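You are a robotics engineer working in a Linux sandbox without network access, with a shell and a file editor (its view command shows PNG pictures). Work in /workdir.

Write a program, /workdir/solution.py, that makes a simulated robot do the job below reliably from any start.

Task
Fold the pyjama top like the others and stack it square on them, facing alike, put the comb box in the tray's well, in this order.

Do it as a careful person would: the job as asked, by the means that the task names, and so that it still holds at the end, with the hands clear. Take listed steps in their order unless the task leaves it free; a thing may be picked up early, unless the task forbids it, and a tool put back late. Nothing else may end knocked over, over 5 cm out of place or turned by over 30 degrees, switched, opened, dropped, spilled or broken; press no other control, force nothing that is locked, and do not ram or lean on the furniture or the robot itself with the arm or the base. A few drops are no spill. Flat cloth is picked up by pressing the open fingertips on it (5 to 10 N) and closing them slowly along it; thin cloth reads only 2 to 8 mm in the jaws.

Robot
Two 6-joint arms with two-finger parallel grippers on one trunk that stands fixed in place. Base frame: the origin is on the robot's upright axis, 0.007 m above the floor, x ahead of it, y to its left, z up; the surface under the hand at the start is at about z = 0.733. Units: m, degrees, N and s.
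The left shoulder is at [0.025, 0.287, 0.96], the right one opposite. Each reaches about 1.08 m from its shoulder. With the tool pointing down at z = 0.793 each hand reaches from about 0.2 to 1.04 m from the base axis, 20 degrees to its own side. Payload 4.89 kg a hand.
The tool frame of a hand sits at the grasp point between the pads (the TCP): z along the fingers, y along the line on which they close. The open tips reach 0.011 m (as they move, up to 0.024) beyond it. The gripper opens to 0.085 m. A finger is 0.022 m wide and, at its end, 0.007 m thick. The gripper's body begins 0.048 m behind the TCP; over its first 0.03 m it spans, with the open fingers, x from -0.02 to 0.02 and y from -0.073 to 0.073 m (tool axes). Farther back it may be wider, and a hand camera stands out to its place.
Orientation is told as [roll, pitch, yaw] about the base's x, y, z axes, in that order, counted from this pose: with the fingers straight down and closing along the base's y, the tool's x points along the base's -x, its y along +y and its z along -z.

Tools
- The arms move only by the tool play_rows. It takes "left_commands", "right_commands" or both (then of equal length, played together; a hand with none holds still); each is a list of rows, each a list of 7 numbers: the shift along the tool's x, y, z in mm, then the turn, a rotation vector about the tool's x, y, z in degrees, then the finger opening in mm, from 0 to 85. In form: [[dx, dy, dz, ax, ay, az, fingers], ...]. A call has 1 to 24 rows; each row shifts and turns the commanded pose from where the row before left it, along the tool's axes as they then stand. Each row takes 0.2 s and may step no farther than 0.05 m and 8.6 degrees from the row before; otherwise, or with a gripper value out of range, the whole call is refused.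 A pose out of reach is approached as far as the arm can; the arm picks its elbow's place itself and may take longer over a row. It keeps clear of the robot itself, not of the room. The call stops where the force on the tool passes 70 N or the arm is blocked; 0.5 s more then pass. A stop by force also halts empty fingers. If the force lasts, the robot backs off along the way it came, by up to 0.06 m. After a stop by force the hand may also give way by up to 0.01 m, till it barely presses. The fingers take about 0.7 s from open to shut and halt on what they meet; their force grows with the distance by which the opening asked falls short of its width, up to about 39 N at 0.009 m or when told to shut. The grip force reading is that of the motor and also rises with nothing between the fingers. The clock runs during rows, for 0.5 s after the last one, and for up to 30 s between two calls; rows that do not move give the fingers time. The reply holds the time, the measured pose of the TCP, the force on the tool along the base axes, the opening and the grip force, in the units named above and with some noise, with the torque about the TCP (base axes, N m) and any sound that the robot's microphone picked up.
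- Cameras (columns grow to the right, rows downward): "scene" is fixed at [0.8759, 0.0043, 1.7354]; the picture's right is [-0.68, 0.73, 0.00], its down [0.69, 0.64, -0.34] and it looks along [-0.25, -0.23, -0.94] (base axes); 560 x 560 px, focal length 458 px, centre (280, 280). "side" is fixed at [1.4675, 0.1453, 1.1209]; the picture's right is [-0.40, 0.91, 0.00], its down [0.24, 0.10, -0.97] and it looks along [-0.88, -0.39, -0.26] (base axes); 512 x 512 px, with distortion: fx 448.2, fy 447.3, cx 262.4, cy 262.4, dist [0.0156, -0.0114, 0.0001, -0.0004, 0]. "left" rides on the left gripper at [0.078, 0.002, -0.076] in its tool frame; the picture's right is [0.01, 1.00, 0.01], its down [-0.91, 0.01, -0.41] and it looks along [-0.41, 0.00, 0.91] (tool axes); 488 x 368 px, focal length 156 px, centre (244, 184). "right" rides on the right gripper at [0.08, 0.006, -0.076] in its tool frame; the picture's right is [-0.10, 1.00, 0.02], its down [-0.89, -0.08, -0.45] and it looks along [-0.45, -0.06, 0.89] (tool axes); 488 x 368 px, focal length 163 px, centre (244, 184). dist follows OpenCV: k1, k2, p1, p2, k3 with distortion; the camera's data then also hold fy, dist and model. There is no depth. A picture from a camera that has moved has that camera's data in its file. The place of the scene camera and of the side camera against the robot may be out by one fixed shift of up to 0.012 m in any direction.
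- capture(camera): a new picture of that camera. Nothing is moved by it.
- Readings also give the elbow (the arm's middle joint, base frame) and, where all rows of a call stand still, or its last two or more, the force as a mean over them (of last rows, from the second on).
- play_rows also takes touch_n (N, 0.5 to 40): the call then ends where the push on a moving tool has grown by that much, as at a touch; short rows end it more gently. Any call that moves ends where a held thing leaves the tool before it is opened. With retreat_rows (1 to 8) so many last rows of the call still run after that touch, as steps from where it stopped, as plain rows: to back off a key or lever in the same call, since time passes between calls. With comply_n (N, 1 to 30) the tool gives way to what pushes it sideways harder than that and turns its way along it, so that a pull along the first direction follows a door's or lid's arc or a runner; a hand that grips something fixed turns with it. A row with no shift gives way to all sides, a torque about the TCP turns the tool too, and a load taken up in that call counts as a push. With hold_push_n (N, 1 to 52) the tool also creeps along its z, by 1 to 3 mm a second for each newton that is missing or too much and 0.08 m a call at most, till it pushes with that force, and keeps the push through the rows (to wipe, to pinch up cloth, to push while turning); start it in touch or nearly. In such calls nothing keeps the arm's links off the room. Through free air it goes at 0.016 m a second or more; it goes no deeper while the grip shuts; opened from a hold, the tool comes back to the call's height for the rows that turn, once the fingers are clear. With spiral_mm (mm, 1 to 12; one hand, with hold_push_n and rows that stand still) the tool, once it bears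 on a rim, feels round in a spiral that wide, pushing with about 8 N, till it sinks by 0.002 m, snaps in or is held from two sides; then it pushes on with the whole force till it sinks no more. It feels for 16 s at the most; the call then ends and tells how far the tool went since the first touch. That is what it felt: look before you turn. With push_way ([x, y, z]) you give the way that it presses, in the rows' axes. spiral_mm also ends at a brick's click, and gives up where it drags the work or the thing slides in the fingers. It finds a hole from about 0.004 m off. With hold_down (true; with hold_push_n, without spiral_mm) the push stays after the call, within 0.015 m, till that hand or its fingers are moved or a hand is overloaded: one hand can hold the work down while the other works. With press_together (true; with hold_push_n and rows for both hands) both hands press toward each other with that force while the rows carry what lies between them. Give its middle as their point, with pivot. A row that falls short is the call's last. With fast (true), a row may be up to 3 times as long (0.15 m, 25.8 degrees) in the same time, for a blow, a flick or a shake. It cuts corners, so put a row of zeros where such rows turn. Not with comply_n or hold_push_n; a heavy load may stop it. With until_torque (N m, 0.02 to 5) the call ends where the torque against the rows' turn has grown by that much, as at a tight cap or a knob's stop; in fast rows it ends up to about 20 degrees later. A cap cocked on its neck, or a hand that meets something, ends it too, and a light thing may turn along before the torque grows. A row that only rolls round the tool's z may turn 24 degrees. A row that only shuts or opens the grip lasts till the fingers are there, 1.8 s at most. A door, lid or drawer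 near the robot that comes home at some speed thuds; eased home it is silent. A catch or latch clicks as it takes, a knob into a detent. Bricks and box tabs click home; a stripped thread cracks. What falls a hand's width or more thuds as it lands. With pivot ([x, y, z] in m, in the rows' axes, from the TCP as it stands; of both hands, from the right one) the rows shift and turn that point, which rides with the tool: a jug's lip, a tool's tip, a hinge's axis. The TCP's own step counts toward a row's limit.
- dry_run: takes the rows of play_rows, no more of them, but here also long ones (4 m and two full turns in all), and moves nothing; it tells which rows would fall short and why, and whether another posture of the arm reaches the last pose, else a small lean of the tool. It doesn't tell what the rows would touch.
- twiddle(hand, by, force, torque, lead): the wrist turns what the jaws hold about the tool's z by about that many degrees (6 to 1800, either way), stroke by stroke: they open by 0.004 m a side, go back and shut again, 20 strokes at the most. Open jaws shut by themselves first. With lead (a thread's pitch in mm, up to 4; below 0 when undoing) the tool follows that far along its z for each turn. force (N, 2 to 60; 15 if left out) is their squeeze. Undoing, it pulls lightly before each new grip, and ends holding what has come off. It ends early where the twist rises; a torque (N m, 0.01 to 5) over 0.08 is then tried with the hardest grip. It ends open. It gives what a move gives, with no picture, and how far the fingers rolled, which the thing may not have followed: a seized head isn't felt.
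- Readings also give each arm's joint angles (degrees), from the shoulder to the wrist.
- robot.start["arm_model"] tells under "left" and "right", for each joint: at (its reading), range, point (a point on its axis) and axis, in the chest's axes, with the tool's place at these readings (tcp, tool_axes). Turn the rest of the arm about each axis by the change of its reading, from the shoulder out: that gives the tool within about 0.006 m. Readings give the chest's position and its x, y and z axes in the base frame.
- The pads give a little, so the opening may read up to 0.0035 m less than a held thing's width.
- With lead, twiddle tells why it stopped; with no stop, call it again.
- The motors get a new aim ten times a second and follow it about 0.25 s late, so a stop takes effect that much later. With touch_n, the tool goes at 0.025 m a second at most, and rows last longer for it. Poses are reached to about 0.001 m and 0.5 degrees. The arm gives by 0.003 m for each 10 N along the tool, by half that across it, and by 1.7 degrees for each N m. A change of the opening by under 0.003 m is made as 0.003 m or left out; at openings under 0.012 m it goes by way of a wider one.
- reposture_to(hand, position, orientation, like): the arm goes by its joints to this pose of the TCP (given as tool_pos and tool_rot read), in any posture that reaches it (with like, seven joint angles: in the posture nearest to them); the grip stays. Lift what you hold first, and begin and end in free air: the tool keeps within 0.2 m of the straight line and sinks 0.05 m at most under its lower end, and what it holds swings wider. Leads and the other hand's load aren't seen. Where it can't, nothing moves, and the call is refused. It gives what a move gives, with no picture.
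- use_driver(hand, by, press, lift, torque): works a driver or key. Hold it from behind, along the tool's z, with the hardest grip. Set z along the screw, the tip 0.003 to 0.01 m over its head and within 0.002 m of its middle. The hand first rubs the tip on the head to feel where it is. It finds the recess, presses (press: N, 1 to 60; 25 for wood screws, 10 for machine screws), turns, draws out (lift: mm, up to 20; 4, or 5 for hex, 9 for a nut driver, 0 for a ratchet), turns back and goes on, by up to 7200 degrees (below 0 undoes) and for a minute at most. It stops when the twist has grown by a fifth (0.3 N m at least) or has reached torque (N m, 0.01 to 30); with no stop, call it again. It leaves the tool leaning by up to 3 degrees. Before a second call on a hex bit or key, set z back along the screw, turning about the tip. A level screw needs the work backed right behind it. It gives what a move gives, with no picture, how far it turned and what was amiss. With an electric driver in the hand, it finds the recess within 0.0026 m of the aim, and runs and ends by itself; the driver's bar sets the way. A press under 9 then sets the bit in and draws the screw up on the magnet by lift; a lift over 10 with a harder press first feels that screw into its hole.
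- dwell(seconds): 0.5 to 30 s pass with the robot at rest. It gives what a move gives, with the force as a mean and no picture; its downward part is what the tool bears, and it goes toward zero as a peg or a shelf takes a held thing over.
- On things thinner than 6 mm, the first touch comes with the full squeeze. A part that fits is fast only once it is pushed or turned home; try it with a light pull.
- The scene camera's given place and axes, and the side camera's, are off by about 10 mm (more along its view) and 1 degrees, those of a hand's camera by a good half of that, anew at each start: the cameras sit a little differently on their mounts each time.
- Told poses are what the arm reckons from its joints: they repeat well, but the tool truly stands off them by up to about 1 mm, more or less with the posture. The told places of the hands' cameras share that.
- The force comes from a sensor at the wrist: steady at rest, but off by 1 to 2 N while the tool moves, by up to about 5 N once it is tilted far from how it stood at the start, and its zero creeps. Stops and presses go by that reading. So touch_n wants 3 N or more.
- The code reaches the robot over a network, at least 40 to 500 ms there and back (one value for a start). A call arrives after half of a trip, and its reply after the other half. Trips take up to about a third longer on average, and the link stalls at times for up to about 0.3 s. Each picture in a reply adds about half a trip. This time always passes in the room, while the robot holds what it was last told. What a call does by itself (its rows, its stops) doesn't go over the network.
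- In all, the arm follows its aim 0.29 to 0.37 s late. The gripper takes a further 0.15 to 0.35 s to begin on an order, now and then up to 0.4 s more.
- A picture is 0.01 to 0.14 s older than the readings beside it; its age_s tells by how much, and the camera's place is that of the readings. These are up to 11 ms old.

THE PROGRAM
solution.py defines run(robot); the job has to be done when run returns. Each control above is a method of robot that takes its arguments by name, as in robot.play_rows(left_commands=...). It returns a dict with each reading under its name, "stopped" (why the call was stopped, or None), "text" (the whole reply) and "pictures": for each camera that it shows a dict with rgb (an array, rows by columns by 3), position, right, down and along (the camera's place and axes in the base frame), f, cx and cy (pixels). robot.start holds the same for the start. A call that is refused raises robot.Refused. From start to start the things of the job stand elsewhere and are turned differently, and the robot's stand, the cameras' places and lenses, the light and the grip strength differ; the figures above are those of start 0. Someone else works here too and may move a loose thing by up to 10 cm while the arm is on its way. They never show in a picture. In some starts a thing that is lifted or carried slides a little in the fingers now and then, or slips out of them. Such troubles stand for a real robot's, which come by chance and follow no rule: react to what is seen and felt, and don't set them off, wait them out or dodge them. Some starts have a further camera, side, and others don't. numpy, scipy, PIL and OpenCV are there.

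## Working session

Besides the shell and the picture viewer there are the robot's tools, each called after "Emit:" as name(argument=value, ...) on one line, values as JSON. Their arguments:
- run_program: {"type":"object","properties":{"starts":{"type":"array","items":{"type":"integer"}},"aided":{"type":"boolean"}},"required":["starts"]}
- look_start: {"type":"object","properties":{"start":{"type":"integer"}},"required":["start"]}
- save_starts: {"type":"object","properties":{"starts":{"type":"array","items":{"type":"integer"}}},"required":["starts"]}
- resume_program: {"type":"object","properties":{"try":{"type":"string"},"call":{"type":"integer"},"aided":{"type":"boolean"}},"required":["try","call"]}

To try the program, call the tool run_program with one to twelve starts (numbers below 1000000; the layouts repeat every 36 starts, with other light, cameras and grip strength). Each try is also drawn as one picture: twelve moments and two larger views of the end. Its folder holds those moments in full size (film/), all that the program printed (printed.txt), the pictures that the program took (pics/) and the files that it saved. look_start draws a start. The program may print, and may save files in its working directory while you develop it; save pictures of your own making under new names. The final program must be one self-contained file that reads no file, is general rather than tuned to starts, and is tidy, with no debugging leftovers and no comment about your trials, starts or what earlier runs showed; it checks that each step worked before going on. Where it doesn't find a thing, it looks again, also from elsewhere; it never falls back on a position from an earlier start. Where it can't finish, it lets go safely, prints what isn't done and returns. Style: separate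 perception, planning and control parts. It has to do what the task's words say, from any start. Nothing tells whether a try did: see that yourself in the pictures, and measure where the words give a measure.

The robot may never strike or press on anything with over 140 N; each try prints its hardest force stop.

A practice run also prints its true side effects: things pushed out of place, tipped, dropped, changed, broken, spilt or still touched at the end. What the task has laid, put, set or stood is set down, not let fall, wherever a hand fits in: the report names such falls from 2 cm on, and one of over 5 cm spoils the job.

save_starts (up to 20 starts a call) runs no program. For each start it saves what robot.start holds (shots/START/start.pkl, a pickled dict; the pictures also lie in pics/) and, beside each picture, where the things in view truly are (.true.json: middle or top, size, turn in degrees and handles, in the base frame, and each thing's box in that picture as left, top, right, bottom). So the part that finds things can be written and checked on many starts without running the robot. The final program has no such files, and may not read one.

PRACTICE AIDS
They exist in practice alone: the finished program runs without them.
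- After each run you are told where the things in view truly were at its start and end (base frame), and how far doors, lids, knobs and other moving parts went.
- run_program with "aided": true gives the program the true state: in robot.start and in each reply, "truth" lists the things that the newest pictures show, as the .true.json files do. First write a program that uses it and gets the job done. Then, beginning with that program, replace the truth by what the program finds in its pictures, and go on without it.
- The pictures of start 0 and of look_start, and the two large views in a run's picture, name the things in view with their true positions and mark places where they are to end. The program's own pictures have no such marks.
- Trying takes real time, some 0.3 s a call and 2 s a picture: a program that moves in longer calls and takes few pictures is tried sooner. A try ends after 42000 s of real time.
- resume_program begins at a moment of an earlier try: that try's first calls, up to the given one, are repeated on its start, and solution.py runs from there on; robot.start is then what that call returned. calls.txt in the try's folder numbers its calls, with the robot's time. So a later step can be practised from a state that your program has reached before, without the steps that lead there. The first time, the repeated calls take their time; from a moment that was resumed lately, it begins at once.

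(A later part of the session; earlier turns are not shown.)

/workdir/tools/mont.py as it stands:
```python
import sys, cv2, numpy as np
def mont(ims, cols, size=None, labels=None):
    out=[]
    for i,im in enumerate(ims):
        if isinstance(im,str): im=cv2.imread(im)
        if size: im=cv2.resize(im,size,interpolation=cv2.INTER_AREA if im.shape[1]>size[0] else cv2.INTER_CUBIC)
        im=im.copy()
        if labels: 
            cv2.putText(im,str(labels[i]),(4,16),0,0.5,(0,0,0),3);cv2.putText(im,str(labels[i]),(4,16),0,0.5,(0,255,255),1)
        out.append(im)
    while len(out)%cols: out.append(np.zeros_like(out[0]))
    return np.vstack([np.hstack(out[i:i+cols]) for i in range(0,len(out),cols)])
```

```bash
cd /workdir; cat src/60_arms.py src/62_eyes.py src/64_skills.py src/80_job.py exp/dev.py exp/e11.py
```

```text
# =====================================================================================
# Control: arms and cameras
# =====================================================================================

class Trouble(Exception):
    """A step that did not work."""


class Arms:
    """Turns aims in the base frame into rows, and keeps the newest readings."""

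    STEP, TURN, ROLL, ROWS = 0.048, 8.3, 23.0, 24

    def __init__(self, robot):
        self.robot = robot
        self.reading = robot.start
        self.reach = {h: Reach(robot.start["arm_model"][h], np.array(robot.start["chest position"])) for h in HANDS}
        self.opening = {h: 0.0 if self.width(h) < 0.015 else min(85.0, 1000 * self.width(h)) for h in HANDS}

    def pos(self, hand):
        return np.array(self.reading[hand + "_tool_pos"], float)

    def axes(self, hand):
        return Rotation.from_euler("xyz", self.reading[hand + "_tool_rot"], degrees=True).as_matrix() * [-1, 1, -1]

    def pose(self, hand):
        return Aim(self.pos(hand), self.axes(hand))

    def yaw(self, hand):
        return self.reach[hand].yaw(self.pose(hand))

    def force(self, hand):
        return np.array(self.reading[hand + "_contact_force"], float)

    def width(self, hand):
        return self.reading[hand + "_grip_width"]

    def _leg(self, hand, old, new, count):
        """Poses along a straight leg, rolling the way that keeps the last joint inside its range."""
        reach = self.reach[hand]
        rolls = [reach.roll(aim.pos, aim.axes) for aim in (old, new)]
        poses = []
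        for part in np.arange(1, count + 1) / count:
            mix = lambda a, b: a + (b - a) * part
            pos = mix(old.pos, new.pos)
            axes = reach.rolled(pos, unit(mix(old.axes[:, 2], new.axes[:, 2])), mix(*rolls))
            poses.append(Aim(pos, axes, mix(old.opening, new.opening)))
        return poses

    @staticmethod
    def _rows(old, poses):
        rows = []
        for new in poses:
            turn = Rotation.from_matrix(old.axes.T @ new.axes).as_rotvec(degrees=True)
            rows.append([*(1000 * old.axes.T @ (new.pos - old.pos)), *turn, new.opening])
            old = new
        return np.round(rows, 3)

    def preview(self, legs):
        """Some of the poses of both hands on their way through these legs."""
        now = {h: replace(self.pose(h), opening=0.0) for h in HANDS}
        for leg in legs:
            goal = {h: replace(leg.get(h, now[h]), opening=0.0) for h in HANDS}
            yield from (dict(zip(HANDS, aims)) for aims in zip(*(self._leg(h, now[h], goal[h], 6) for h in HANDS)))
            now = goal

    def move(self, *legs, **options):
        """Go through the legs: each a dict of an Aim for each hand that moves, and perhaps its least "rows".

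        Gives the reason if the hands did not get to the end.
        """
        hands = [h for h in HANDS if any(h in leg for leg in legs)]
        now = {h: Aim(self.pos(h), self.axes(h), self.opening[h]) for h in hands}
        scale = 3.0 if options.get("fast") else 1.0
        rows = {h: [] for h in hands}
        for leg in legs:
            goal = {h: replace(now[h], **{k: v for k, v in vars(leg.get(h, Aim())).items() if v is not None})
                    for h in hands}
            count = leg.get("rows", 1)
            while True:
                part = {h: self._rows(now[h], self._leg(h, now[h], goal[h], count)) for h in hands}
                excess = max(max(length(r[:, :3]).max() / (1000 * self.STEP), length(r[:, 3:6]).max() / self.TURN)
                             for r in part.values()) / scale
                if excess <= 1.0:
                    break
                count = max(count + 1, int(count * excess))
            for h in hands:
                rows[h] += part[h].tolist()
            now = goal
        for first in range(0, len(rows[hands[0]]), self.ROWS):
            call = {h + "_commands": rows[h][first:first + self.ROWS] for h in hands}
            self.reading = self.robot.play_rows(**call, **options)
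            SAY(self)
            for h in hands:
                self.opening[h] = call[h + "_commands"][-1][6]
            if self.reading["stopped"] or "out of reach" in self.reading["text"]:
                return self.reading["stopped"] or "a pose was out of reach"
        return None

    def wait(self, seconds):
        self.reading = self.robot.dwell(seconds=seconds)




class Eyes:
    """Takes pictures with the hands' cameras, corrected for how these sit on their mounts."""

    SURVEY = ((0.46, 18, 0, 0.25), (0.30, 10, 100, 0.3), (0.30, 10, -100, 0.3), (0.22, 0, 0, 0.3))

    def __init__(self, arms):
        self.arms = arms
        self.errors = {hand: np.zeros(6) for hand in HANDS}
        self.table = None

    def view(self, hand):
        view = View(self.arms.robot.capture(camera=hand)["pictures"][hand]).correct(self.errors[hand])
        view.hide_fingers(self.arms.pos(hand), self.arms.axes(hand), self.arms.width(hand))
        other = HANDS[hand == "left"]
        for middle, radius in zip(*self.arms.reach[other].body(self.arms.pose(other), self.arms.width(other))):
            if (middle - view.pos) @ view.axes[:, 2] > 0.08:
                view.hide(middle + (radius + 0.006) * np.array(list(product((-1, 1), repeat=3))))
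        return view.learn_colours(self.table) if self.table else view

    def survey(self):
        """Look at the table from several sides, and learn the cameras' errors and the table's place from that."""
        views = [self.view(hand) for hand in HANDS]
        for distance, lean, roll, aside in self.SURVEY:
            leg = {}
            for hand, side in zip(HANDS, (1, -1)):
                target = np.array([0.8, side * aside, TABLE_HEIGHT])
                axes = self.arms.reach[hand].leaning(target, lean, roll)
                leg[hand] = Aim(target - distance * axes[:, 2], axes, 85)
            self.arms.move(leg, fast=True)
            views += [self.view(hand) for hand in HANDS]
        self.errors, z = calibrate(views, HANDS * (len(views) // 2), TABLE_HEIGHT, 0.01)
        self.table = find_table(views, z)
        return [view.learn_colours(self.table) for view in views]


# =====================================================================================
# Control: handling cloth
# =====================================================================================

class Hands:
    """The moves that cloth is handled with. Each raises Trouble where it does not work."""

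    def __init__(self, arms, planner):
        self.arms, self.planner, self.z = arms, planner, planner.table.z

    def go(self, *legs, **options):
        stopped = self.arms.move(*legs, **options)
        if stopped:
            raise Trouble(stopped)

    def holds_cloth(self, hand):
        return 0.0004 < self.arms.width(hand) < 0.02

    def carry(self, holds, lean=0.0, brisk=False):
        self.go(*self.planner.route(holds, lean, 0.08 if brisk else 0.044)[1:], fast=brisk)
        if not all(map(self.holds_cloth, holds[0].hands)):
            raise Trouble("the cloth slipped out")

    def hold(self, hands):
        return Hold.of({hand: self.arms.pose(hand) for hand in hands}, self.arms.reach, self.z)

    def fly(self, aims):
        """Bring these empty hands to their aims and any other out of the way, one after the other if they would meet."""
        leg = {hand: aims.get(hand) or self.planner.rest(hand) for hand in HANDS}
        rest = {hand: self.planner.rest(hand) for hand in HANDS}
        ways = [[leg]] + [[{hand: goal[hand]}, leg] for goal in (leg, rest) for hand in HANDS] + [[rest, leg]]
        self.go(*next((way for way in ways if all(map(self.planner.apart, self.arms.preview(way)))), ways[-1]), fast=True)

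    def pinch(self, aims):
        """Press the open fingertips on the cloth and close them along the table."""
        self.fly({hand: self.planner.above(hand, aim) for hand, aim in aims.items()})
        self.go({hand: aim.shifted(0.014 * UP) for hand, aim in aims.items()}, {**aims, "rows": 2})
        for hand, aim in aims.items():
            self.arms.move({hand: Aim(opening=0), "rows": 4}, {hand: Aim()},
                           hold_push_n=7, push_way=np.round(-aim.axes[2], 3).tolist())
            if not self.holds_cloth(hand):
                raise Trouble(f"the {hand} hand caught no cloth")

    def rise(self, hands, height, opening=None):
        return {hand: self.planner.above(hand, replace(self.arms.pose(hand), opening=opening), height) for hand in hands}

    def release(self, hands):
        """Open a little and draw the fingers up out of the cloth."""
        self.go(*[{**self.rise(hands, height, 26), "rows": rows} for height, rows in ((0.006, 3), (0.012, 2), (0.1, 2))])

    def put_down(self):
        """After trouble: lower whatever cloth the hands hold onto the free part of the table, and let go."""
        hands = [hand for hand in HANDS if self.holds_cloth(hand)]
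        if hands and (hold := self.hold(hands)).height > 0.04:
            places = Grid(hold.frame.origin, 0.5, 0.02).places().reshape(-1, 2)
            tips = {hand: places + hold.tips(hand)[:2] - hold.frame.origin for hand in hands}
            worth = np.min([np.minimum(self.planner.room(tips[hand]), 1.08 - self.planner.distance(hand, tips[hand]))
                            for hand in hands], axis=0) - 0.2 * length(places - hold.frame.origin)
            over = replace(hold, frame=Frame(places[np.argmax(worth)], hold.frame.angle))
            if len(hands) == 1:
                other = HANDS[hands == ["left"]]
                self.arms.move(self.rise([other], 0.06, 26), {other: self.planner.rest(other)}, fast=True)
            self.arms.move(*self.planner.route([hold, over, replace(over, height=0.05)])[1:])
        low = [hand for hand in HANDS if self.arms.opening[hand] < 20 or self.hold([hand]).height < 0.08]
        if low:
            self.arms.move({**self.rise(low, 0.008, 30), "rows": 4}, self.rise(low, 0.12))

    def stretch(self, hold):
        """Draw the hands apart until the cloth between them is taut. Gives the width at which it is just straight."""
        wide = self.planner.route([replace(hold, width=max(0.48, hold.width + 0.01))])[0]
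        self.arms.move(wide, touch_n=3.5)
        return self.hold(HANDS).width - 0.014

    def hang_and_lay(self, hanging):
        """Lift the top clear, shake it out, and lower it while drawing it back, so that it comes to lie stretched out."""
        self.pinch(hanging.aims)
        self.go(self.rise(hanging.aims, 0.07))
        low = self.hold(hanging.aims)
        hold = replace(low, width=max(low.width - 0.02, 0.0), twists=hanging.twists or low.twists)
        plan = lambda: self.planner.lay(hold, hanging.drape_for(hold.width), hanging.angles)[1:]
        way, lean = plan()
        if not way:
            raise Trouble("there is no room to lay the top")
        hold = replace(way[-1].toward(way[0], 0.3), height=0.5 if hold.width else 0.56)
        self.carry(*self.planner.lift(low, hold), brisk=True)
        poses = {hand: self.arms.pose(hand) for hand in hold.hands}
        self.go(*[{hand: pose.shifted(-drop * UP) for hand, pose in poses.items()} for drop in (0.09, 0) * 2], fast=True)
        if hold.width:
            hold = replace(hold, width=self.stretch(hold))
            way, lean = plan()
            if not way:
                raise Trouble("there is no room to lay the top")
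        LOG('lay', hanging.name, way[-1], 'run', length(way[0].frame.origin - way[-1].frame.origin), 'top', way[0].height, lean)
        self.carry([hold, replace(way[0], height=way[0].height + 0.04)] + way, lean)
        self.release(hold.hands)
        return way[-1]


# =====================================================================================
# The job
# =====================================================================================

class Job:
    """The steps of the job. Each looks first, and looks again to see that it worked."""

    def __init__(self, robot):
        self.arms = Arms(robot)
        self.eyes = Eyes(self.arms)
        self.pattern = Pattern()

    def survey(self):
        views = self.eyes.survey()
        self.table = self.eyes.table
        tray = find_tray(views, self.table)
        grid = Grid(self.table.centre, self.table.size - 0.02, 0.002, self.table.angle)
        box = find_box(views, grid, self.table.z, tray.rim.outside(grid.places()) > 0.005)
        self.planner = Planner(self.arms.reach, self.table, tray, box)
        self.hands = Hands(self.arms, self.planner)
        KEEP('survey', views=views, table=self.table, tray=tray, box=box, errors=self.eyes.errors)
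        return find_top(views, self.table, tray)[0].centre

    def look(self, place, distance, hand="left", roll=0.0):
        self.hands.fly({hand: self.planner.viewpoint(hand, place, distance, roll)})
        return self.eyes.view(hand)

    def look_at_top(self, place):
        views = []
        for distance, roll in ((0.45, 0), (0.53, 0), (0.53, 60), (0.53, -60)):
            views.append(self.look(place, distance, roll=roll))
            shape, whole = find_top(views, self.table, self.planner.tray)
            if whole:
                break
            place = shape.centre if shape else place
        if not shape:
            raise Trouble("the top is not on the table")
        KEEP('look', views=views)
        return shape

    def face_up(self, lie):
        if lie.score < 0.55 or lie.collar() is None:
            return None
        views = [self.look(lie.frame.place((0.32, 0.0)), 0.24)]
        clarity = neckline(views, lie, self.table.z)
        KEEP('neck', views=views, frame=lie.frame, clarity=clarity)
        return bool(clarity > 0.012)

    def spread(self, place):
        spreader = Spreader(self.planner)
        for _ in range(8):
            lie = self.pattern.fits(self.look_at_top(place))[0]
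            face_up = self.face_up(lie)
            LOG('area', lie.shape.area, 'score', lie.score, 'face up', face_up, lie.frame)
            if spreader.tried[-1:] == ["hem"] and lie.score > 0.8 and face_up is False:
                return lie
            hanging = spreader.choose(lie, face_up)
            try:
                place = self.hands.hang_and_lay(hanging).frame.place((0.18, 0.0))
            except Trouble as trouble:
                LOG('TROUBLE', trouble)
                self.hands.put_down()
                place = lie.shape.centre

import time, pickle, os, json
_T0=time.time(); _N=[0]
def START(): return int(os.getcwd().split('start')[-1].split('_')[0])
def LOG(*a):
    with open('log.txt','a') as f:
        with np.printoptions(precision=3,suppress=True,linewidth=200,legacy='1.25'): print(f'{time.time()-_T0:5.0f}',*[round(float(x),4) if isinstance(x,(float,np.floating)) else x for x in a],file=f)
def DBG(*a,**k): LOG('   ',*a,k)
def SAY(a):
    r=a.reading
    LOG(f"      #{a.robot.n} t={r['clock']} stop={r['stopped']}",'OUT OF REACH' if 'out of reach' in r['text'] else '',*[f"{h[0]}:{r[h+'_tool_pos']}{r[h+'_tool_rot']} F{r[h+'_contact_force']} w{r[h+'_grip_width']} g{r[h+'_grip_force']}" for h in HANDS])
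    if 'out of reach' in r['text']: LOG('      TEXT',[l for l in r['text'].split('\n') if 'reach' in l])
def _plain(x):
    if isinstance(x,View): return ('View',{**x.__dict__,'rgb':x.rgb.astype('u1')})
    if isinstance(x,(list,tuple)): return [_plain(y) for y in x]
    if isinstance(x,dict): return {k:_plain(v) for k,v in x.items()}
    if hasattr(x,'__dict__'): return (type(x).__name__,_plain(x.__dict__))
    return x
def KEEP(tag,**k):
    _N[0]+=1; k['truth']=Spy.me.truth; k['call']=Spy.me.n; LOG('keep',_N[0],tag,'open',[x.get('lies_open') for x in Spy.me.truth or [] if x['name']=='blue pyjama top'])
    pickle.dump(_plain(k),open(f'k{_N[0]:02d}_{tag}.pkl','wb'))
class Spy:
    def __init__(s,r): s.r=r; s.n=0; s.start=r.start; s.Refused=r.Refused; s.truth=None; Spy.me=s
    def __getattr__(s,name):
        def f(**k):
            s.n+=1; x=getattr(s.r,name)(**k)
            if name=='capture': s.truth=x.get('truth')
            return x
        return f

def run(robot):
    job=Job(Spy(robot)); lie=job.spread(job.survey()); LOG('DONE',bool(lie))
```

```bash
cd /workdir; cat tools/lib.py tools/looks.py tools/lg.sh tools/fake.py exp/h.py; ls runs | tail -20; ls runs/013_start0; nproc; free -g
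```

```text
import glob,pickle,json,sys,time,os
import numpy as np, cv2
from mont import mont
from common import truth, load
np.set_printoptions(precision=3,suppress=True,linewidth=200)
def DBG(*a,**k): print(*a,k)
def LOG(*a): print(*a)
def SHOW(*a,**k): pass
for _f in sorted(glob.glob('/workdir/src/*.py')): exec(compile(open(_f).read(),_f,'exec'))
def survey(d):
    d='/workdir/runs/'+d; s=pickle.load(open(d+'/start.pkl','rb')); views=[];hands=[]
    for h in HANDS:
        R=Rotation.from_euler("xyz", s[h + "_tool_rot"], degrees=True).as_matrix() * [-1, 1, -1]; p=np.array(s[h+'_tool_pos'])
        v0=View(s['pictures'][h]); lp=v0.axes.T@(p-v0.pos); lR=v0.axes.T@R
        for f in sorted(glob.glob(d+f'/pics/*_{h}.png'))[:5]:
            v=View(load(f)); v.hide_fingers(v.pos+v.axes@lp,v.axes@lR,.085); views.append(v); hands.append(h)
    return views,hands
def bgr(rgb): return np.ascontiguousarray(np.clip(rgb,0,255).astype('u1')[...,::-1])
def up(im): return np.ascontiguousarray(np.swapaxes(im,0,1)[::-1,::-1])
def poly(im,g,pts,c,closed=True): cv2.polylines(im,[np.round(16*g.cell(pts)).astype('i4')],closed,c,1,cv2.LINE_AA,4)
S10=[38,41,47,53,57,60,62,63,64,67]
def _obj(x):
    if isinstance(x,tuple):
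        o=object.__new__(globals()[x[0]]); o.__dict__.update(x[1] if x[0]=='View' else _obj(x[1]))
        if x[0]=='View': o.rgb=o.rgb.astype('f4')
        return o
    if isinstance(x,list): return [_obj(y) for y in x]
    if isinstance(x,dict): return {k:_obj(v) for k,v in x.items()}
    return x
def kept(f): return _obj(pickle.load(open(f,'rb')))
def rundirs(p): return sorted([d for q in p.split(',') for d in glob.glob('/workdir/runs/'+q)],key=lambda d:(d.split('_')[0],int(d.split('start')[-1])))
def top_truth(k): return next((x for x in k.get('truth') or [] if x['name']=='blue pyjama top'),None)
def dot(im,g,p,c,r=3,t=-1): cv2.circle(im,tuple(np.round(g.cell(np.array(p))).astype(int).tolist()),r,c,t)
# looks.py runs [cols] [pattern]
from lib import *
PAT=Pattern(); cols=int(sys.argv[2]); ims=[];lab=[]
for d in rundirs(sys.argv[1]):
    S=kept(glob.glob(d+'/k*_survey.pkl')[0]); tab,tray=S['table'],S['tray']
    for f in sorted(glob.glob(d+'/k*_look.pkl'))[int(sys.argv[3]) if len(sys.argv)>3 else 0:]:
        k=kept(f); s,_=find_top(k['views'],tab,tray)
        if s is None: continue
        g=Grid((s.outline.min(0)+s.outline.max(0))/2,.52,.52*cols/1900); v=k['views'][-1]
        im=bgr(v.plan(g,tab.z+.003)[0]*170/v.wood[1]); t=top_truth(k)
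        if t:
            for p,c in zip(t['own_corners']+[t['neck']],[(0,0,255)]*2+[(0,255,0)]*2+[(255,0,255)]): dot(im,g,p,c)
        if 'frame' in k:
            w=k.get('width',0)
            for y in(w/2,-w/2): dot(im,g,k['frame'].place((0,y)),(255,255,255),6,1)
        L=PAT.fits(s); poly(im,g,L[0].frame.place(PAT.OUTLINE),(0,255,255))
        for side in (1,-1):
            for q,c in((L[0].hem(side),(0,0,255)),(L[0].sleeve(side),(0,255,0))):
                if q: dot(im,g,q.place,c,8,2)
        ims.append(up(im)); lab.append(f"{d.split('start')[1]}.{f.split('/k')[-1][:2]} a{s.area:.3f} w{k.get('width',0):.2f} s{L[0].score:.2f} {L[1].score:.2f}")
    while len(ims)%cols: ims.append(np.zeros_like(ims[0])); lab.append('')
cv2.imwrite('../view/a.png',mont(ims,cols,None,lab))
#!/bin/bash
sed -e 's/stop=None//' -e 's/stopped in row/row/' -e 's/the force on the tool changed by as much as was asked.*as the tool got/TOUCH/' -e 's/, /,/g' -e 's/\([0-9]\.[0-9][0-9][0-9]\)[0-9]\([],]\)/\1\2/g' -e 's/  */ /g' /workdir/runs/$1/log.txt
# kinematic stand-in for the robot, to catch slips in the code before a run
from lib import *
import lib
S0=pickle.load(open('/workdir/shots/0/start.pkl','rb'))
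class Fake:
    class Refused(Exception): pass
    def __init__(s):
        s.start=dict(S0); s.r=dict(S0,text='',stopped=None); s.rows=0; s.reach={h:Reach(S0['arm_model'][h],np.array(S0['chest position'])) for h in HANDS}; s.bad=[]
    def play_rows(s,**k):
        A={h:Aim(np.array(s.r[h+'_tool_pos']),Rotation.from_euler("xyz", s.r[h + "_tool_rot"], degrees=True).as_matrix() * [-1, 1, -1]) for h in HANDS}
        hs=[h for h in HANDS if h+'_commands' in k]; n=len(k[hs[0]+'_commands']); s.rows+=n
        for i in range(n):
            for h in hs:
                r=np.array(k[h+'_commands'][i]); a=A[h]
                if 'touch_n' in k and len(hs)==2: r[:6]*=17/n/max(length(r[:3]),1)
                A[h]=a=Aim(a.pos+a.axes@r[:3]/1000,a.axes@Rotation.from_rotvec(r[3:6],degrees=True).as_matrix())
                s.r[h+'_grip_width']=max(r[6]/1000,.002)
                if s.reach[h].slack(a.pos,a.axes[:,2])<0: s.bad.append(('reach',h,a.pos))
                if abs(s.reach[h].roll(a.pos,a.axes))>174: s.bad.append(('roll',h,a.pos))
            (one, r1), (other, r2) = (s.reach[h].body(A[h]) for h in HANDS); d=(length(one[:, None] - other) - r1[:, None] - r2).min()
            if d<.02: s.bad.append(('meet',round(d,3),A['left'].pos,A['right'].pos))
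        for h in HANDS: s.r[h+'_tool_pos']=A[h].pos.tolist(); s.r[h+'_tool_rot']=Rotation.from_matrix(A[h].axes*[-1,1,-1]).as_euler('xyz',degrees=True).tolist()
        return dict(s.r)
    def dwell(s,**k): return dict(s.r)
lib.SAY=lambda a:None
if __name__=='__main__':
    lib.DBG=lib.LOG=lambda *a,**k:None
    PAT=Pattern()
    for d in rundirs(sys.argv[1]):
        S=kept(glob.glob(d+'/k*_survey.pkl')[0]); tab,tray=S['table'],S['tray']
        for f in sorted(glob.glob(d+'/k*_look.pkl')):
            R=Fake(); arms=Arms(R); P=Planner(arms.reach,tab,tray); H=Hands(arms,P); t=time.time()
            s,_=find_top(kept(f)['views'],tab,tray); lie=PAT.fits(s)[0]; H.fly({'left':P.viewpoint('left',s.centre,.45)})
            hg=Spreader(P).choose(lie,None); t1=time.time(); w=H.hang_and_lay(hg); H.fly({'left':P.viewpoint('left',w.frame.place((.18,0)),.45)})
            print(f.split('start')[1][:6],'%.2f'%lie.score,hg.name,w.frame.origin,w.frame.angle,R.rows,'%.1f %.1f'%(t1-t,time.time()-t1),len(R.bad),R.bad[:1])
TIP=0.024
def tip_aim(point,R,opening=None):
    low=R[:,2]*TIP-R[:,0]*0.011*np.clip(R[2,0]*5,-1,1)
    return Aim(np.array(point)-low,R,opening)
def pinch_axes(a,h,pts,closing,margin=0.015):
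    """least lean about the closing axis that reaches all pts"""
    r=a.reach[h]; c=at(unit(closing)); side=at(across(unit(closing)))
    for lean in sorted(range(-55,56,5),key=abs):
        z=-UP*np.cos(np.radians(lean))+side*np.sin(np.radians(lean))
        R=min((tool_axes(z,s*c) for s in(1,-1)),key=lambda R:abs(r.roll(pts[0],R)))
        if all(r.slack(tip_aim(p,R).pos,z)>margin for p in pts): LOG(h,'lean',lean); return R
    raise Exception('unreachable')
def pinch(a,G,z0,opening=30,force=7,lift=0.005):
    a.move({h:tip_aim(at(p,z0+.07),R,opening) for h,(p,R) in G.items()},{h:tip_aim(at(p,z0+lift),R) for h,(p,R) in G.items()}|{'rows':3}); SAY(a,'down')
    for h,(p,R) in G.items():
        a.move({h:Aim(opening=0),'rows':5},{h:Aim(),'rows':1},hold_push_n=force,push_way=(R.T@-UP).round(3).tolist()); SAY(a,'shut')
def arc(p,q,z0,z1,k=0.8,n=10):
    d=length(q-p)
    return [at(p+(q-p)*(1-np.cos(t))/2,z0+(z1-z0)*t/np.pi+k*d/2*np.sin(t)) for t in np.linspace(0,np.pi,n+1)[1:]]
def release(a,hs,opening=25):
    a.move({h:Aim(a.pos(h)+UP*.006,opening=opening) for h in hs}|{'rows':3},{h:Aim(a.pos(h)+UP*.012) for h in hs}|{'rows':2},{h:Aim(a.pos(h)+UP*.08) for h in hs}|{'rows':3}); SAY(a,'released')
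def look(a,c,z0,h='left',height=.22,park=None):
    r=a.reach[h]; o=r.outward(c); p=at(c+o*.09,z0+height)
    a.move({h:Aim(p,r.leaning(p,-10,0),85)}|(park or {}),fast=True); SAY(a,'look')
    t=TRUTH(a.robot.capture(camera=h)); LOG(t); a.robot.capture(camera='side'); return t
def qpinch(a,h,p,R,z0,opening=30,depth=0.001):
    a.move({h:tip_aim(at(p,z0+.07),R,opening)},{h:tip_aim(at(p,z0+.012),R)},{h:tip_aim(at(p,z0-depth),R),'rows':2}); SAY(a,'down')
    a.move({h:Aim(opening=0),'rows':4},{h:Aim(),'rows':1},hold_push_n=7,push_way=(R.T@-UP).round(3).tolist()); SAY(a,'shut')
def look(a,c,z0,h='left',height=.22,park=None):
    r=a.reach[h]; o=r.outward(c); p=at(c+o*.05,z0+height)
    a.move({h:Aim(p,r.leaning(p,-15,0),85)}|(park or {}),fast=True); SAY(a,'look')
    t=TRUTH(a.robot.capture(camera=h)); LOG(t); a.robot.capture(camera='side'); return t
011_start26
011_start27
011_start28
011_start5
011_start6
011_start7
011_start9
012_start28
013_start0
013_start11
013_start17
013_start2
013_start21
013_start26
013_start27
013_start28
013_start5
013_start6
013_start7
013_start9
calls.txt
film
film.png
k01_survey.pkl
k02_look.pkl
k03_look.pkl
k04_look.pkl
k05_neck.pkl
k06_look.pkl
k07_look.pkl
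k08_neck.pkl
log.txt
pics
printed.txt
solution.py
2
               total        used        free      shared  buff/cache   available
Mem:               3           0           3           0           0           3
Swap:              0           0           0
```

```bash
cd /workdir; for s in 0 2 5 6 7 9 11 17 21 26 27 28; do echo == $s; tools/lg.sh 013_start$s | grep -E 'area|lay |TROUBLE|TEXT|DONE' | cut -c1-170; done
```

```text
== 0
 30 area 0.0282 score 0.2073 face up None Frame(origin=array([ 0.85 ,-0.074]),angle=75.27263755801965)
 163 lay rope Hold(frame=Frame(origin=array([0.804,0.394]),angle=-100),width=0.0,z=0.7340883443281964,height=0.015,twists={'left': -8.430989037273237}) run 0.48 top 0.49 
 278 area 0.0494 score 0.2692 face up None Frame(origin=array([0.487,0.227]),angle=-9.498468798094393)
 656 lay tips Hold(frame=Frame(origin=array([0.729,0.195]),angle=-25),width=0.4646848767888107,z=0.7340883443281964,height=0.015,twists={'left': 9.19576497589016,'right':
 760 area 0.0794 score 0.6818 face up True Frame(origin=array([0.574,0.168]),angle=7.254708060177165)
 1074 lay side Hold(frame=Frame(origin=array([0.667,0.176]),angle=-10),width=0.2895491411928245,z=0.7340883443281964,height=0.015,twists={'left': 216.82441099258554,'righ
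 1188 area 0.0894 score 0.4249 face up None Frame(origin=array([ 0.689,-0.036]),angle=55.50263688368693)
 1519 lay hem Hold(frame=Frame(origin=array([0.684,0.235]),angle=-15),width=0.2570995154259721,z=0.7340883443281964,height=0.015,twists={'left': -126.0451519230854,'right
 1600 area 0.1043 score 0.8457 face up False Frame(origin=array([0.663,0.236]),angle=-16.14799009041917)
 1600 DONE True
== 2
 27 area 0.0287 score 0.2049 face up None Frame(origin=array([0.837,0.186]),angle=-91.22254618303634)
 126 lay rope Hold(frame=Frame(origin=array([0.882,0.408]),angle=-110),width=0.0,z=0.7300236137192092,height=0.015,twists={'left': 52.81780361214004}) run 0.48 top 0.49 0
 233 area 0.0556 score 0.3435 face up None Frame(origin=array([0.761,0.406]),angle=-87.1334223267775)
 459 lay tips Hold(frame=Frame(origin=array([0.749,0.273]),angle=-20),width=0.4477907824943631,z=0.7300236137192092,height=0.015,twists={'left': 0.6407020332722553,'right
 548 area 0.077 score 0.6837 face up True Frame(origin=array([0.605,0.222]),angle=16.05556782997749)
 782 lay side Hold(frame=Frame(origin=array([0.743,0.311]),angle=-20),width=0.31097037498741087,z=0.7300236137192092,height=0.015,twists={'left': 206.40860033138955,'righ
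 881 area 0.0831 score 0.4394 face up None Frame(origin=array([0.7 ,0.091]),angle=41.179717059528116)
 1096 lay side Hold(frame=Frame(origin=array([0.741,0.299]),angle=-20),width=0.28926912333431004,z=0.7300236137192092,height=0.015,twists={'left': 43.157315777054144,'rig
 1226 area 0.0969 score 0.6454 face up None Frame(origin=array([0.787,0.09 ]),angle=57.600620249597625)
 1458 lay hem Hold(frame=Frame(origin=array([0.747,0.334]),angle=-25),width=0.264039773967612,z=0.7300236137192092,height=0.015,twists={'left': -122.49272245724067,'right
 1535 area 0.1023 score 0.7221 face up False Frame(origin=array([0.721,0.37 ]),angle=-24.716578100398294)
 1768 lay hem Hold(frame=Frame(origin=array([0.857,0.4 ]),angle=-75),width=0.2597281300749505,z=0.7300236137192092,height=0.015,twists={'left': 48.210486924142,'right': 1
 1815 TEXT ['right hand out of reach,approached as far as the arm can: row 22 (row 22: the arm would meet the other arm; short by 0.004 m and 0.0 degrees)']
 1815 TROUBLE a pose was out of reach
 1854 area 0.0691 score 0.4277 face up None Frame(origin=array([0.859,0.445]),angle=-67.71714449277898)
 1991 lay tips Hold(frame=Frame(origin=array([0.749,0.273]),angle=-20),width=0.4228429593950677,z=0.7300236137192092,height=0.015,twists={'left': 19.108243247294283,'righ
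 2046 area 0.0846 score 0.6026 face up False Frame(origin=array([0.648,0.382]),angle=-47.810566137903066)
 2168 lay sleeves Hold(frame=Frame(origin=array([0.77 ,0.257]),angle=-25),width=0.4025216506935268,z=0.7300236137192092,height=0.015,twists={'left': 8.202330978805854,'ri
 2229 DONE False
== 5
 29 area 0.0271 score 0.2467 face up None Frame(origin=array([ 0.866,-0.063]),angle=165.61703132534774)
 183 lay rope Hold(frame=Frame(origin=array([0.76 ,0.263]),angle=-90),width=0.0,z=0.7421665050200029,height=0.015,twists={'left': -4.519369287147871}) run 0.48 top 0.49 0
 305 area 0.0457 score 0.3634 face up None Frame(origin=array([1.068,0.055]),angle=175.89368157432875)
 655 lay sleeves Hold(frame=Frame(origin=array([0.666,0.013]),angle=-15),width=0.46577324908298384,z=0.7421665050200029,height=0.015,twists={'left': -37.058638612540754,'
 746 area 0.087 score 0.6934 face up True Frame(origin=array([0.604,0.167]),angle=-54.62858596886569)
 1052 lay side Hold(frame=Frame(origin=array([ 0.687,-0.004]),angle=0),width=0.2963302851212792,z=0.7421665050200029,height=0.015,twists={'left': 32.71661884609303,'right
 1182 area 0.1024 score 0.6946 face up False Frame(origin=array([0.788,0.198]),angle=-77.50568605696866)
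 1466 lay hem Hold(frame=Frame(origin=array([0.678,0.121]),angle=-15),width=0.2601499174698893,z=0.7421665050200029,height=0.015,twists={'left': 43.858190341546305,'right
 1555 area 0.107 score 0.9421 face up False Frame(origin=array([0.66 ,0.127]),angle=-15.025427896377721)
 1555 DONE True
== 6
 27 area 0.0289 score 0.265 face up None Frame(origin=array([0.699,0.019]),angle=77.60828180412864)
 83 TROUBLE the left hand caught no cloth
 118 area 0.0298 score 0.2919 face up None Frame(origin=array([0.7 ,0.027]),angle=74.37965514967948)
 256 lay rope Hold(frame=Frame(origin=array([0.809,0.444]),angle=-100),width=0.0,z=0.7322387599123472,height=0.015,twists={'left': 32.561555098728476}) run 0.48 top 0.49 
 383 area 0.0506 score 0.279 face up None Frame(origin=array([0.684,0.428]),angle=-79.2219818420913)
 628 lay tips Hold(frame=Frame(origin=array([0.689,0.228]),angle=-10),width=0.44558749780985246,z=0.7322387599123472,height=0.015,twists={'left': 17.96254972553973,'right
 728 area 0.0908 score 0.7502 face up None Frame(origin=array([0.941,0.185]),angle=169.90764551472773)
 1047 lay hem Hold(frame=Frame(origin=array([0.713,0.348]),angle=-25),width=0.2552945950386416,z=0.7322387599123472,height=0.015,twists={'left': 42.29907451446961,'right'
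 1158 area 0.0995 score 0.6708 face up True Frame(origin=array([0.685,0.39 ]),angle=-33.06912082709778)
 1430 lay hem Hold(frame=Frame(origin=array([0.713,0.348]),angle=-25),width=0.25506517176679955,z=0.7322387599123472,height=0.015,twists={'left': 39.9843906434032,'right'
 1525 area 0.106 score 0.811 face up True Frame(origin=array([0.696,0.356]),angle=-25.55286155841651)
 1764 lay side Hold(frame=Frame(origin=array([0.653,0.204]),angle=-5),width=0.2827115417838102,z=0.7322387599123472,height=0.015,twists={'left': -113.22088329848843,'righ
 1852 area 0.0976 score 0.7525 face up None Frame(origin=array([0.77 ,0.389]),angle=-81.76500104451213)
 2026 lay hem Hold(frame=Frame(origin=array([0.713,0.348]),angle=-25),width=0.2592735817392059,z=0.7322387599123472,height=0.015,twists={'left': 41.98565628374765,'right'
 2102 area 0.1154 score 1.0027 face up True Frame(origin=array([0.685,0.345]),angle=-24.17464686107087)
 2268 lay hem Hold(frame=Frame(origin=array([0.713,0.348]),angle=-25),width=0.2576065831956274,z=0.7322387599123472,height=0.015,twists={'left': 48.17006387775843,'right'
 2326 DONE False
== 7
 23 area 0.0273 score 0.1937 face up None Frame(origin=array([0.837,0.005]),angle=65.99354238095253)
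 133 lay rope Hold(frame=Frame(origin=array([0.8 ,0.375]),angle=-100),width=0.0,z=0.7304484859892106,height=0.015,twists={'left': 2.025323524159692}) run 0.48 top 0.49 0.
 232 area 0.047 score 0.2522 face up None Frame(origin=array([1.051,0.129]),angle=172.90611727903456)
 527 lay tips Hold(frame=Frame(origin=array([0.695,0.163]),angle=-15),width=0.43807753901013635,z=0.7304484859892106,height=0.015,twists={'left': 0.9721954780431918,'righ
 613 area 0.0957 score 0.8176 face up None Frame(origin=array([0.962,0.112]),angle=167.9211774235016)
 777 lay hem Hold(frame=Frame(origin=array([0.686,0.235]),angle=-15),width=0.2684684587186618,z=0.7304484859892106,height=0.015,twists={'left': 40.1790219167999,'right': 
 871 area 0.0962 score 0.6473 face up True Frame(origin=array([0.647,0.245]),angle=-19.44475215556332)
 1092 lay hem Hold(frame=Frame(origin=array([0.685,0.223]),angle=-15),width=0.2491841261828998,z=0.7304484859892106,height=0.015,twists={'left': 41.20600157547731,'right'
 1193 area 0.1029 score 0.7022 face up True Frame(origin=array([0.656,0.234]),angle=-13.790314507449153)
 1444 lay side Hold(frame=Frame(origin=array([0.644,0.093]),angle=0),width=0.30463311236156054,z=0.7304484859892106,height=0.015,twists={'left': -148.50595423126725,'righ
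 1527 area 0.1048 score 0.7238 face up True Frame(origin=array([0.717,0.294]),angle=-69.5046495520943)
 1751 lay sleeves Hold(frame=Frame(origin=array([0.644,0.093]),angle=-5),width=0.42982009534547105,z=0.7304484859892106,height=0.015,twists={'left': 3.322880170472203,'ri
 1852 area 0.0865 score 0.7547 face up None Frame(origin=array([0.9 ,0.094]),angle=179.27764982807344)
 1974 lay hem Hold(frame=Frame(origin=array([0.688,0.283]),angle=-20),width=0.24555042552723638,z=0.7304484859892106,height=0.015,twists={'left': 42.70946355180798,'right
 2033 area 0.0911 score 0.5099 face up None Frame(origin=array([0.672,0.272]),angle=-22.95255905022009)
 2167 lay hem Hold(frame=Frame(origin=array([0.688,0.283]),angle=-20),width=0.24332563266787605,z=0.7304484859892106,height=0.015,twists={'left': 37.13217190371714,'right
 2235 DONE False
== 9
 28 area 0.0269 score 0.2306 face up None Frame(origin=array([0.769,0.17 ]),angle=-28.985869079944308)
 183 lay rope Hold(frame=Frame(origin=array([0.791,0.405]),angle=-100),width=0.0,z=0.7304931746171989,height=0.015,twists={'left': -99.02671396963399}) run 0.48 top 0.49 
 329 area 0.0407 score 0.2724 face up None Frame(origin=array([0.658,0.446]),angle=-85.92001985273376)
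 620 lay tips Hold(frame=Frame(origin=array([0.735,0.215]),angle=-30),width=0.40380568368853953,z=0.7304931746171989,height=0.015,twists={'left': 8.255188832390303,'right
 741 area 0.0819 score 0.6122 face up True Frame(origin=array([0.587,0.175]),angle=9.120213773826038)
 987 lay side Hold(frame=Frame(origin=array([0.677,0.253]),angle=-15),width=0.3080311139493805,z=0.7304931746171989,height=0.015,twists={'left': 207.30652836677865,'right
 1106 area 0.0857 score 0.4286 face up None Frame(origin=array([0.674,0.258]),angle=-19.701842134712365)
 1389 lay hem Hold(frame=Frame(origin=array([0.678,0.277]),angle=-15),width=0.30266882538658724,z=0.7304931746171989,height=0.015,twists={'left': 40.344711432613735,'righ
 1481 area 0.0963 score 0.5932 face up None Frame(origin=array([0.74 ,0.085]),angle=64.97560563542675)
 1648 lay hem Hold(frame=Frame(origin=array([0.677,0.253]),angle=-15),width=0.27431938212193024,z=0.7304931746171989,height=0.015,twists={'left': -123.443562666957,'right
 1725 area 0.1073 score 0.9914 face up False Frame(origin=array([0.657,0.272]),angle=-14.184291703743725)
 1725 DONE True
== 11
 24 area 0.026 score 0.1754 face up None Frame(origin=array([ 0.679,-0.084]),angle=19.946893221803833)
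 148 lay rope Hold(frame=Frame(origin=array([0.762,0.266]),angle=-90),width=0.0,z=0.7438801347286457,height=0.015,twists={'left': -46.534826412914}) run 0.48 top 0.49 0.0
 248 area 0.0556 score 0.2654 face up None Frame(origin=array([0.869,0.24 ]),angle=-107.42700214045306)
 454 lay tips Hold(frame=Frame(origin=array([0.701,0.058]),angle=-20),width=0.43034626057823494,z=0.7438801347286457,height=0.015,twists={'left': 23.49612222750152,'right
 547 area 0.0672 score 0.4137 face up None Frame(origin=array([ 0.699,-0.118]),angle=87.83424400228034)
 842 lay side Hold(frame=Frame(origin=array([0.687,0. ]),angle=0),width=0.2864876301817024,z=0.7438801347286457,height=0.015,twists={'left': 24.34675733706335,'right': -3
 949 area 0.1007 score 0.6547 face up True Frame(origin=array([ 0.779,-0.193]),angle=76.61152011321286)
 1225 lay side Hold(frame=Frame(origin=array([0.687,0. ]),angle=0),width=0.29480117917302145,z=0.7438801347286457,height=0.015,twists={'left': 57.3452180094514,'right': -
 1323 area 0.1084 score 0.7681 face up True Frame(origin=array([ 0.792,-0.193]),angle=77.74139884398448)
 1531 lay side Hold(frame=Frame(origin=array([ 0.673,-0.009]),angle=0),width=0.3067841686497217,z=0.7438801347286457,height=0.015,twists={'left': 55.62604907632286,'right
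 1613 area 0.1121 score 0.9603 face up True Frame(origin=array([ 0.789,-0.188]),angle=82.28702102232563)
 1818 lay sleeves Hold(frame=Frame(origin=array([0.71 ,0.044]),angle=-25),width=0.412917934245572,z=0.7438801347286457,height=0.015,twists={'left': 75.70167755408848,'rig
 1886 area 0.1129 score 1.0785 face up True Frame(origin=array([ 0.97,-0.09]),angle=157.2259507955937)
 2001 lay hem Hold(frame=Frame(origin=array([0.677,0.113]),angle=-15),width=0.2827684654445615,z=0.7438801347286457,height=0.015,twists={'left': 31.137064712214993,'right
 2062 area 0.1154 score 1.1314 face up False Frame(origin=array([0.628,0.121]),angle=-13.367607451893605)
 2062 DONE True
== 17
 24 area 0.0284 score 0.1919 face up None Frame(origin=array([0.756,0.092]),angle=-10.617590227649373)
 202 lay rope Hold(frame=Frame(origin=array([0.818,0.411]),angle=-100),width=0.0,z=0.729225663271946,height=0.015,twists={'left': 19.44268951991554}) run 0.48 top 0.49 0.
 290 area 0.0522 score 0.3131 face up None Frame(origin=array([0.648,0.104]),angle=25.32473875288335)
 521 lay tips Hold(frame=Frame(origin=array([0.738,0.212]),angle=-20),width=0.46462911013327696,z=0.729225663271946,height=0.015,twists={'left': 23.629387823611268,'right
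 606 area 0.0868 score 0.7788 face up True Frame(origin=array([0.6 ,0.152]),angle=15.76793164059606)
 848 lay sleeves Hold(frame=Frame(origin=array([0.832,0.388]),angle=-80),width=0.4305800560441614,z=0.729225663271946,height=0.015,twists={'left': 5.22979217471206,'right
 954 TEXT ['left hand out of reach,approached as far as the arm can: row 17 (row 17: the arm would meet the other arm; short by 0.005 m and 0.0 degrees)']
 954 TROUBLE a pose was out of reach
 978 TEXT ['right hand out of reach,approached as far as the arm can: row 5 (row 5: the arm would meet the other arm; short by 0.031 m and 0.0 degrees)']
 982 area 0.0857 score 0.7906 face up None Frame(origin=array([0.864,0.133]),angle=96.05327355977317)
 1282 lay side Hold(frame=Frame(origin=array([0.692,0.329]),angle=-20),width=0.3036481209697346,z=0.729225663271946,height=0.015,twists={'left': 39.3993531907432,'right':
 1378 area 0.0987 score 0.7684 face up None Frame(origin=array([0.747,0.123]),angle=61.76645314709569)
 1629 lay hem Hold(frame=Frame(origin=array([0.695,0.293]),angle=-20),width=0.26500065567554665,z=0.729225663271946,height=0.015,twists={'left': -116.44296403312339,'righ
 1709 area 0.1135 score 0.9986 face up False Frame(origin=array([0.677,0.317]),angle=-20.323755849737694)
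 1709 DONE True
== 21
 25 area 0.033 score 0.1891 face up None Frame(origin=array([0.766,0.148]),angle=-22.677131875951545)
 141 lay rope Hold(frame=Frame(origin=array([0.803,0.451]),angle=-100),width=0.0,z=0.7433704027331374,height=0.015,twists={'left': 21.482562304946427}) run 0.48 top 0.49 
 246 area 0.0581 score 0.4844 face up None Frame(origin=array([1.054,0.197]),angle=173.01692595194345)
 454 lay sleeves Hold(frame=Frame(origin=array([0.672,0.205]),angle=-5),width=0.45185910218953246,z=0.7433704027331374,height=0.015,twists={'left': 8.185220733461602,'rig
 531 area 0.1105 score 1.0229 face up None Frame(origin=array([0.948,0.184]),angle=176.79472055736528)
 681 lay hem Hold(frame=Frame(origin=array([0.714,0.347]),angle=-25),width=0.26728393664734995,z=0.7433704027331374,height=0.015,twists={'left': 40.778796711962585,'right
 773 area 0.0937 score 0.5756 face up False Frame(origin=array([0.691,0.386]),angle=-27.859100292496066)
 989 lay hem Hold(frame=Frame(origin=array([0.714,0.347]),angle=-25),width=0.2612122166714008,z=0.7433704027331374,height=0.015,twists={'left': 49.856503737176645,'right'
 1090 area 0.1042 score 0.8607 face up False Frame(origin=array([0.68 ,0.358]),angle=-26.42162734811933)
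 1090 DONE True
== 26
 25 area 0.027 score 0.2255 face up None Frame(origin=array([0.793,0.437]),angle=-64.36224403740572)
 148 lay rope Hold(frame=Frame(origin=array([0.785,0.464]),angle=-100),width=0.0,z=0.7348623631978004,height=0.015,twists={'left': -31.75965937248875}) run 0.48 top 0.49 
 270 area 0.0512 score 0.3384 face up None Frame(origin=array([1.044,0.253]),angle=176.4265522378713)
 472 lay tips Hold(frame=Frame(origin=array([0.745,0.364]),angle=-40),width=0.43134472238284116,z=0.7348623631978004,height=0.015,twists={'left': -17.469932451149923,'rig
 571 area 0.0651 score 0.3346 face up None Frame(origin=array([0.751,0.527]),angle=-79.50065642297027)
 835 lay tips Hold(frame=Frame(origin=array([0.763,0.438]),angle=-65),width=0.37760719707783164,z=0.7348623631978004,height=0.015,twists={'left': -15.767340239060609,'rig
 964 area 0.0598 score 0.3334 face up None Frame(origin=array([0.599,0.314]),angle=43.98886035004466)
 1320 lay tips Hold(frame=Frame(origin=array([0.739,0.436]),angle=-55),width=0.3549838581844815,z=0.7348623631978004,height=0.015,twists={'left': 95.2795523612211,'right'
 1423 area 0.0951 score 0.5456 face up None Frame(origin=array([0.594,0.318]),angle=2.7590227978497524)
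 1618 lay sleeves Hold(frame=Frame(origin=array([0.815,0.394]),angle=-80),width=0.4392274992488626,z=0.7348623631978004,height=0.015,twists={'left': 17.546570215352148,'r
 1691 TEXT ['right hand out of reach,approached as far as the arm can: row 6 (row 6: the arm would meet the other arm; short by 0.037 m and 0.0 degrees)']
 1691 TROUBLE a pose was out of reach
 1693 TEXT ['right hand out of reach,approached as far as the arm can: row 5 (row 5: the arm would meet the other arm; short by 0.003 m and 0.0 degrees)']
 1701 area 0.0887 score 0.8165 face up None Frame(origin=array([0.844,0.137]),angle=94.40293926914683)
 1841 lay side Hold(frame=Frame(origin=array([0.673,0.358]),angle=-20),width=0.3205885996938068,z=0.7348623631978004,height=0.015,twists={'left': 32.42366520037052,'right
 1933 area 0.1115 score 0.9835 face up False Frame(origin=array([0.712,0.135]),angle=58.91287441505355)
 2133 lay hem Hold(frame=Frame(origin=array([0.682,0.395]),angle=-25),width=0.2725910786823338,z=0.7348623631978004,height=0.015,twists={'left': -136.27158246712912,'righ
 2176 TROUBLE the cloth slipped out
 2189 area 0.0678 score 0.4107 face up None Frame(origin=array([0.758,0.397]),angle=15.051977563165622)
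 2262 lay rope Hold(frame=Frame(origin=array([0.785,0.464]),angle=-100),width=0.0,z=0.7348623631978004,height=0.015,twists={'left': 10.702372772539716}) run 0.48 top 0.49
 2319 DONE False
== 27
 26 area 0.0342 score 0.228 face up None Frame(origin=array([0.849,0.193]),angle=-83.71382165981834)
 153 lay rope Hold(frame=Frame(origin=array([0.886,0.456]),angle=-110),width=0.0,z=0.7500080097749865,height=0.015,twists={'left': 40.41783347806136}) run 0.48 top 0.49 0
 247 area 0.0626 score 0.4598 face up None Frame(origin=array([1.093,0.171]),angle=164.8109054152224)
 494 lay sleeves Hold(frame=Frame(origin=array([0.746,0.273]),angle=-15),width=0.4473626085703167,z=0.7500080097749865,height=0.015,twists={'left': 1.9729787891752935,'ri
 582 area 0.0978 score 0.8521 face up None Frame(origin=array([1.012,0.204]),angle=164.87076460902938)
 800 lay hem Hold(frame=Frame(origin=array([0.748,0.358]),angle=-25),width=0.27862367910800395,z=0.7500080097749865,height=0.015,twists={'left': 35.35199453909709,'right'
 910 area 0.101 score 0.783 face up False Frame(origin=array([0.699,0.379]),angle=-22.2414077439999)
 1263 lay hem Hold(frame=Frame(origin=array([0.746,0.346]),angle=-25),width=0.26601648325438226,z=0.7500080097749865,height=0.015,twists={'left': 35.1318605004392,'right'
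 1378 area 0.1084 score 0.9274 face up False Frame(origin=array([0.702,0.361]),angle=-19.659141742516823)
 1378 DONE True
== 28
 23 area 0.0243 score 0.1991 face up None Frame(origin=array([0.795,0.548]),angle=-74.59003619575755)
 246 lay rope Hold(frame=Frame(origin=array([0.781,0.556]),angle=-110),width=0.0,z=0.7344222682705833,height=0.015,twists={'left': -35.57428932953435}) run 0.48 top 0.49 
 329 area 0.0741 score 0.3975 face up None Frame(origin=array([0.642,0.529]),angle=-72.40935454557048)
 627 lay tips Hold(frame=Frame(origin=array([0.741,0.471]),angle=-60),width=0.4653457133988724,z=0.7344222682705833,height=0.015,twists={'left': -25.123701395087437,'righ
 729 area 0.0813 score 0.6112 face up True Frame(origin=array([0.777,0.647]),angle=-98.01999625080508)
 998 lay tips Hold(frame=Frame(origin=array([0.662,0.487]),angle=-40),width=0.37842608489025364,z=0.7344222682705833,height=0.015,twists={'left': -19.13479059111568,'righ
 1092 area 0.0893 score 0.7426 face up False Frame(origin=array([0.854,0.541]),angle=-149.1411551381369)
 1441 lay side Hold(frame=Frame(origin=array([0.727,0.48 ]),angle=-90),width=0.3069875495707293,z=0.7344222682705833,height=0.015,twists={'left': 214.71257462736094,'righ
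 1530 area 0.0962 score 0.5884 face up True Frame(origin=array([0.925,0.437]),angle=-158.7928251218067)
 1771 TEXT ['right hand out of reach,approached as far as the arm can: row 1 (row 1: the arm would meet the other arm; short by 0.013 m and 0.0 degrees)']
 1772 lay sleeves Hold(frame=Frame(origin=array([0.758,0.5 ]),angle=-90),width=0.43382676836221223,z=0.7344222682705833,height=0.015,twists={'left': 10.591479970309614,'r
 1838 TEXT ['right hand out of reach,approached as far as the arm can: row 1 (row 1: the arm would meet the other arm; short by 0.122 m and 19.0 degrees)']
```

```bash
cd /workdir/tools; sed -i 's/((L\[0\].hem(side),(0,0,255)),(L\[0\].sleeve(side),(0,255,0)))/((L[0].corner(Pattern.HEM*(1,side)),(0,0,255)),(L[0].corner(Pattern.SLEEVE*(1,side)),(0,255,0)))/' looks.py; python3 looks.py '013_start0,013_start2,013_start5,013_start6,013_start7,013_start9' 7 1
```

```text
(no output)
```

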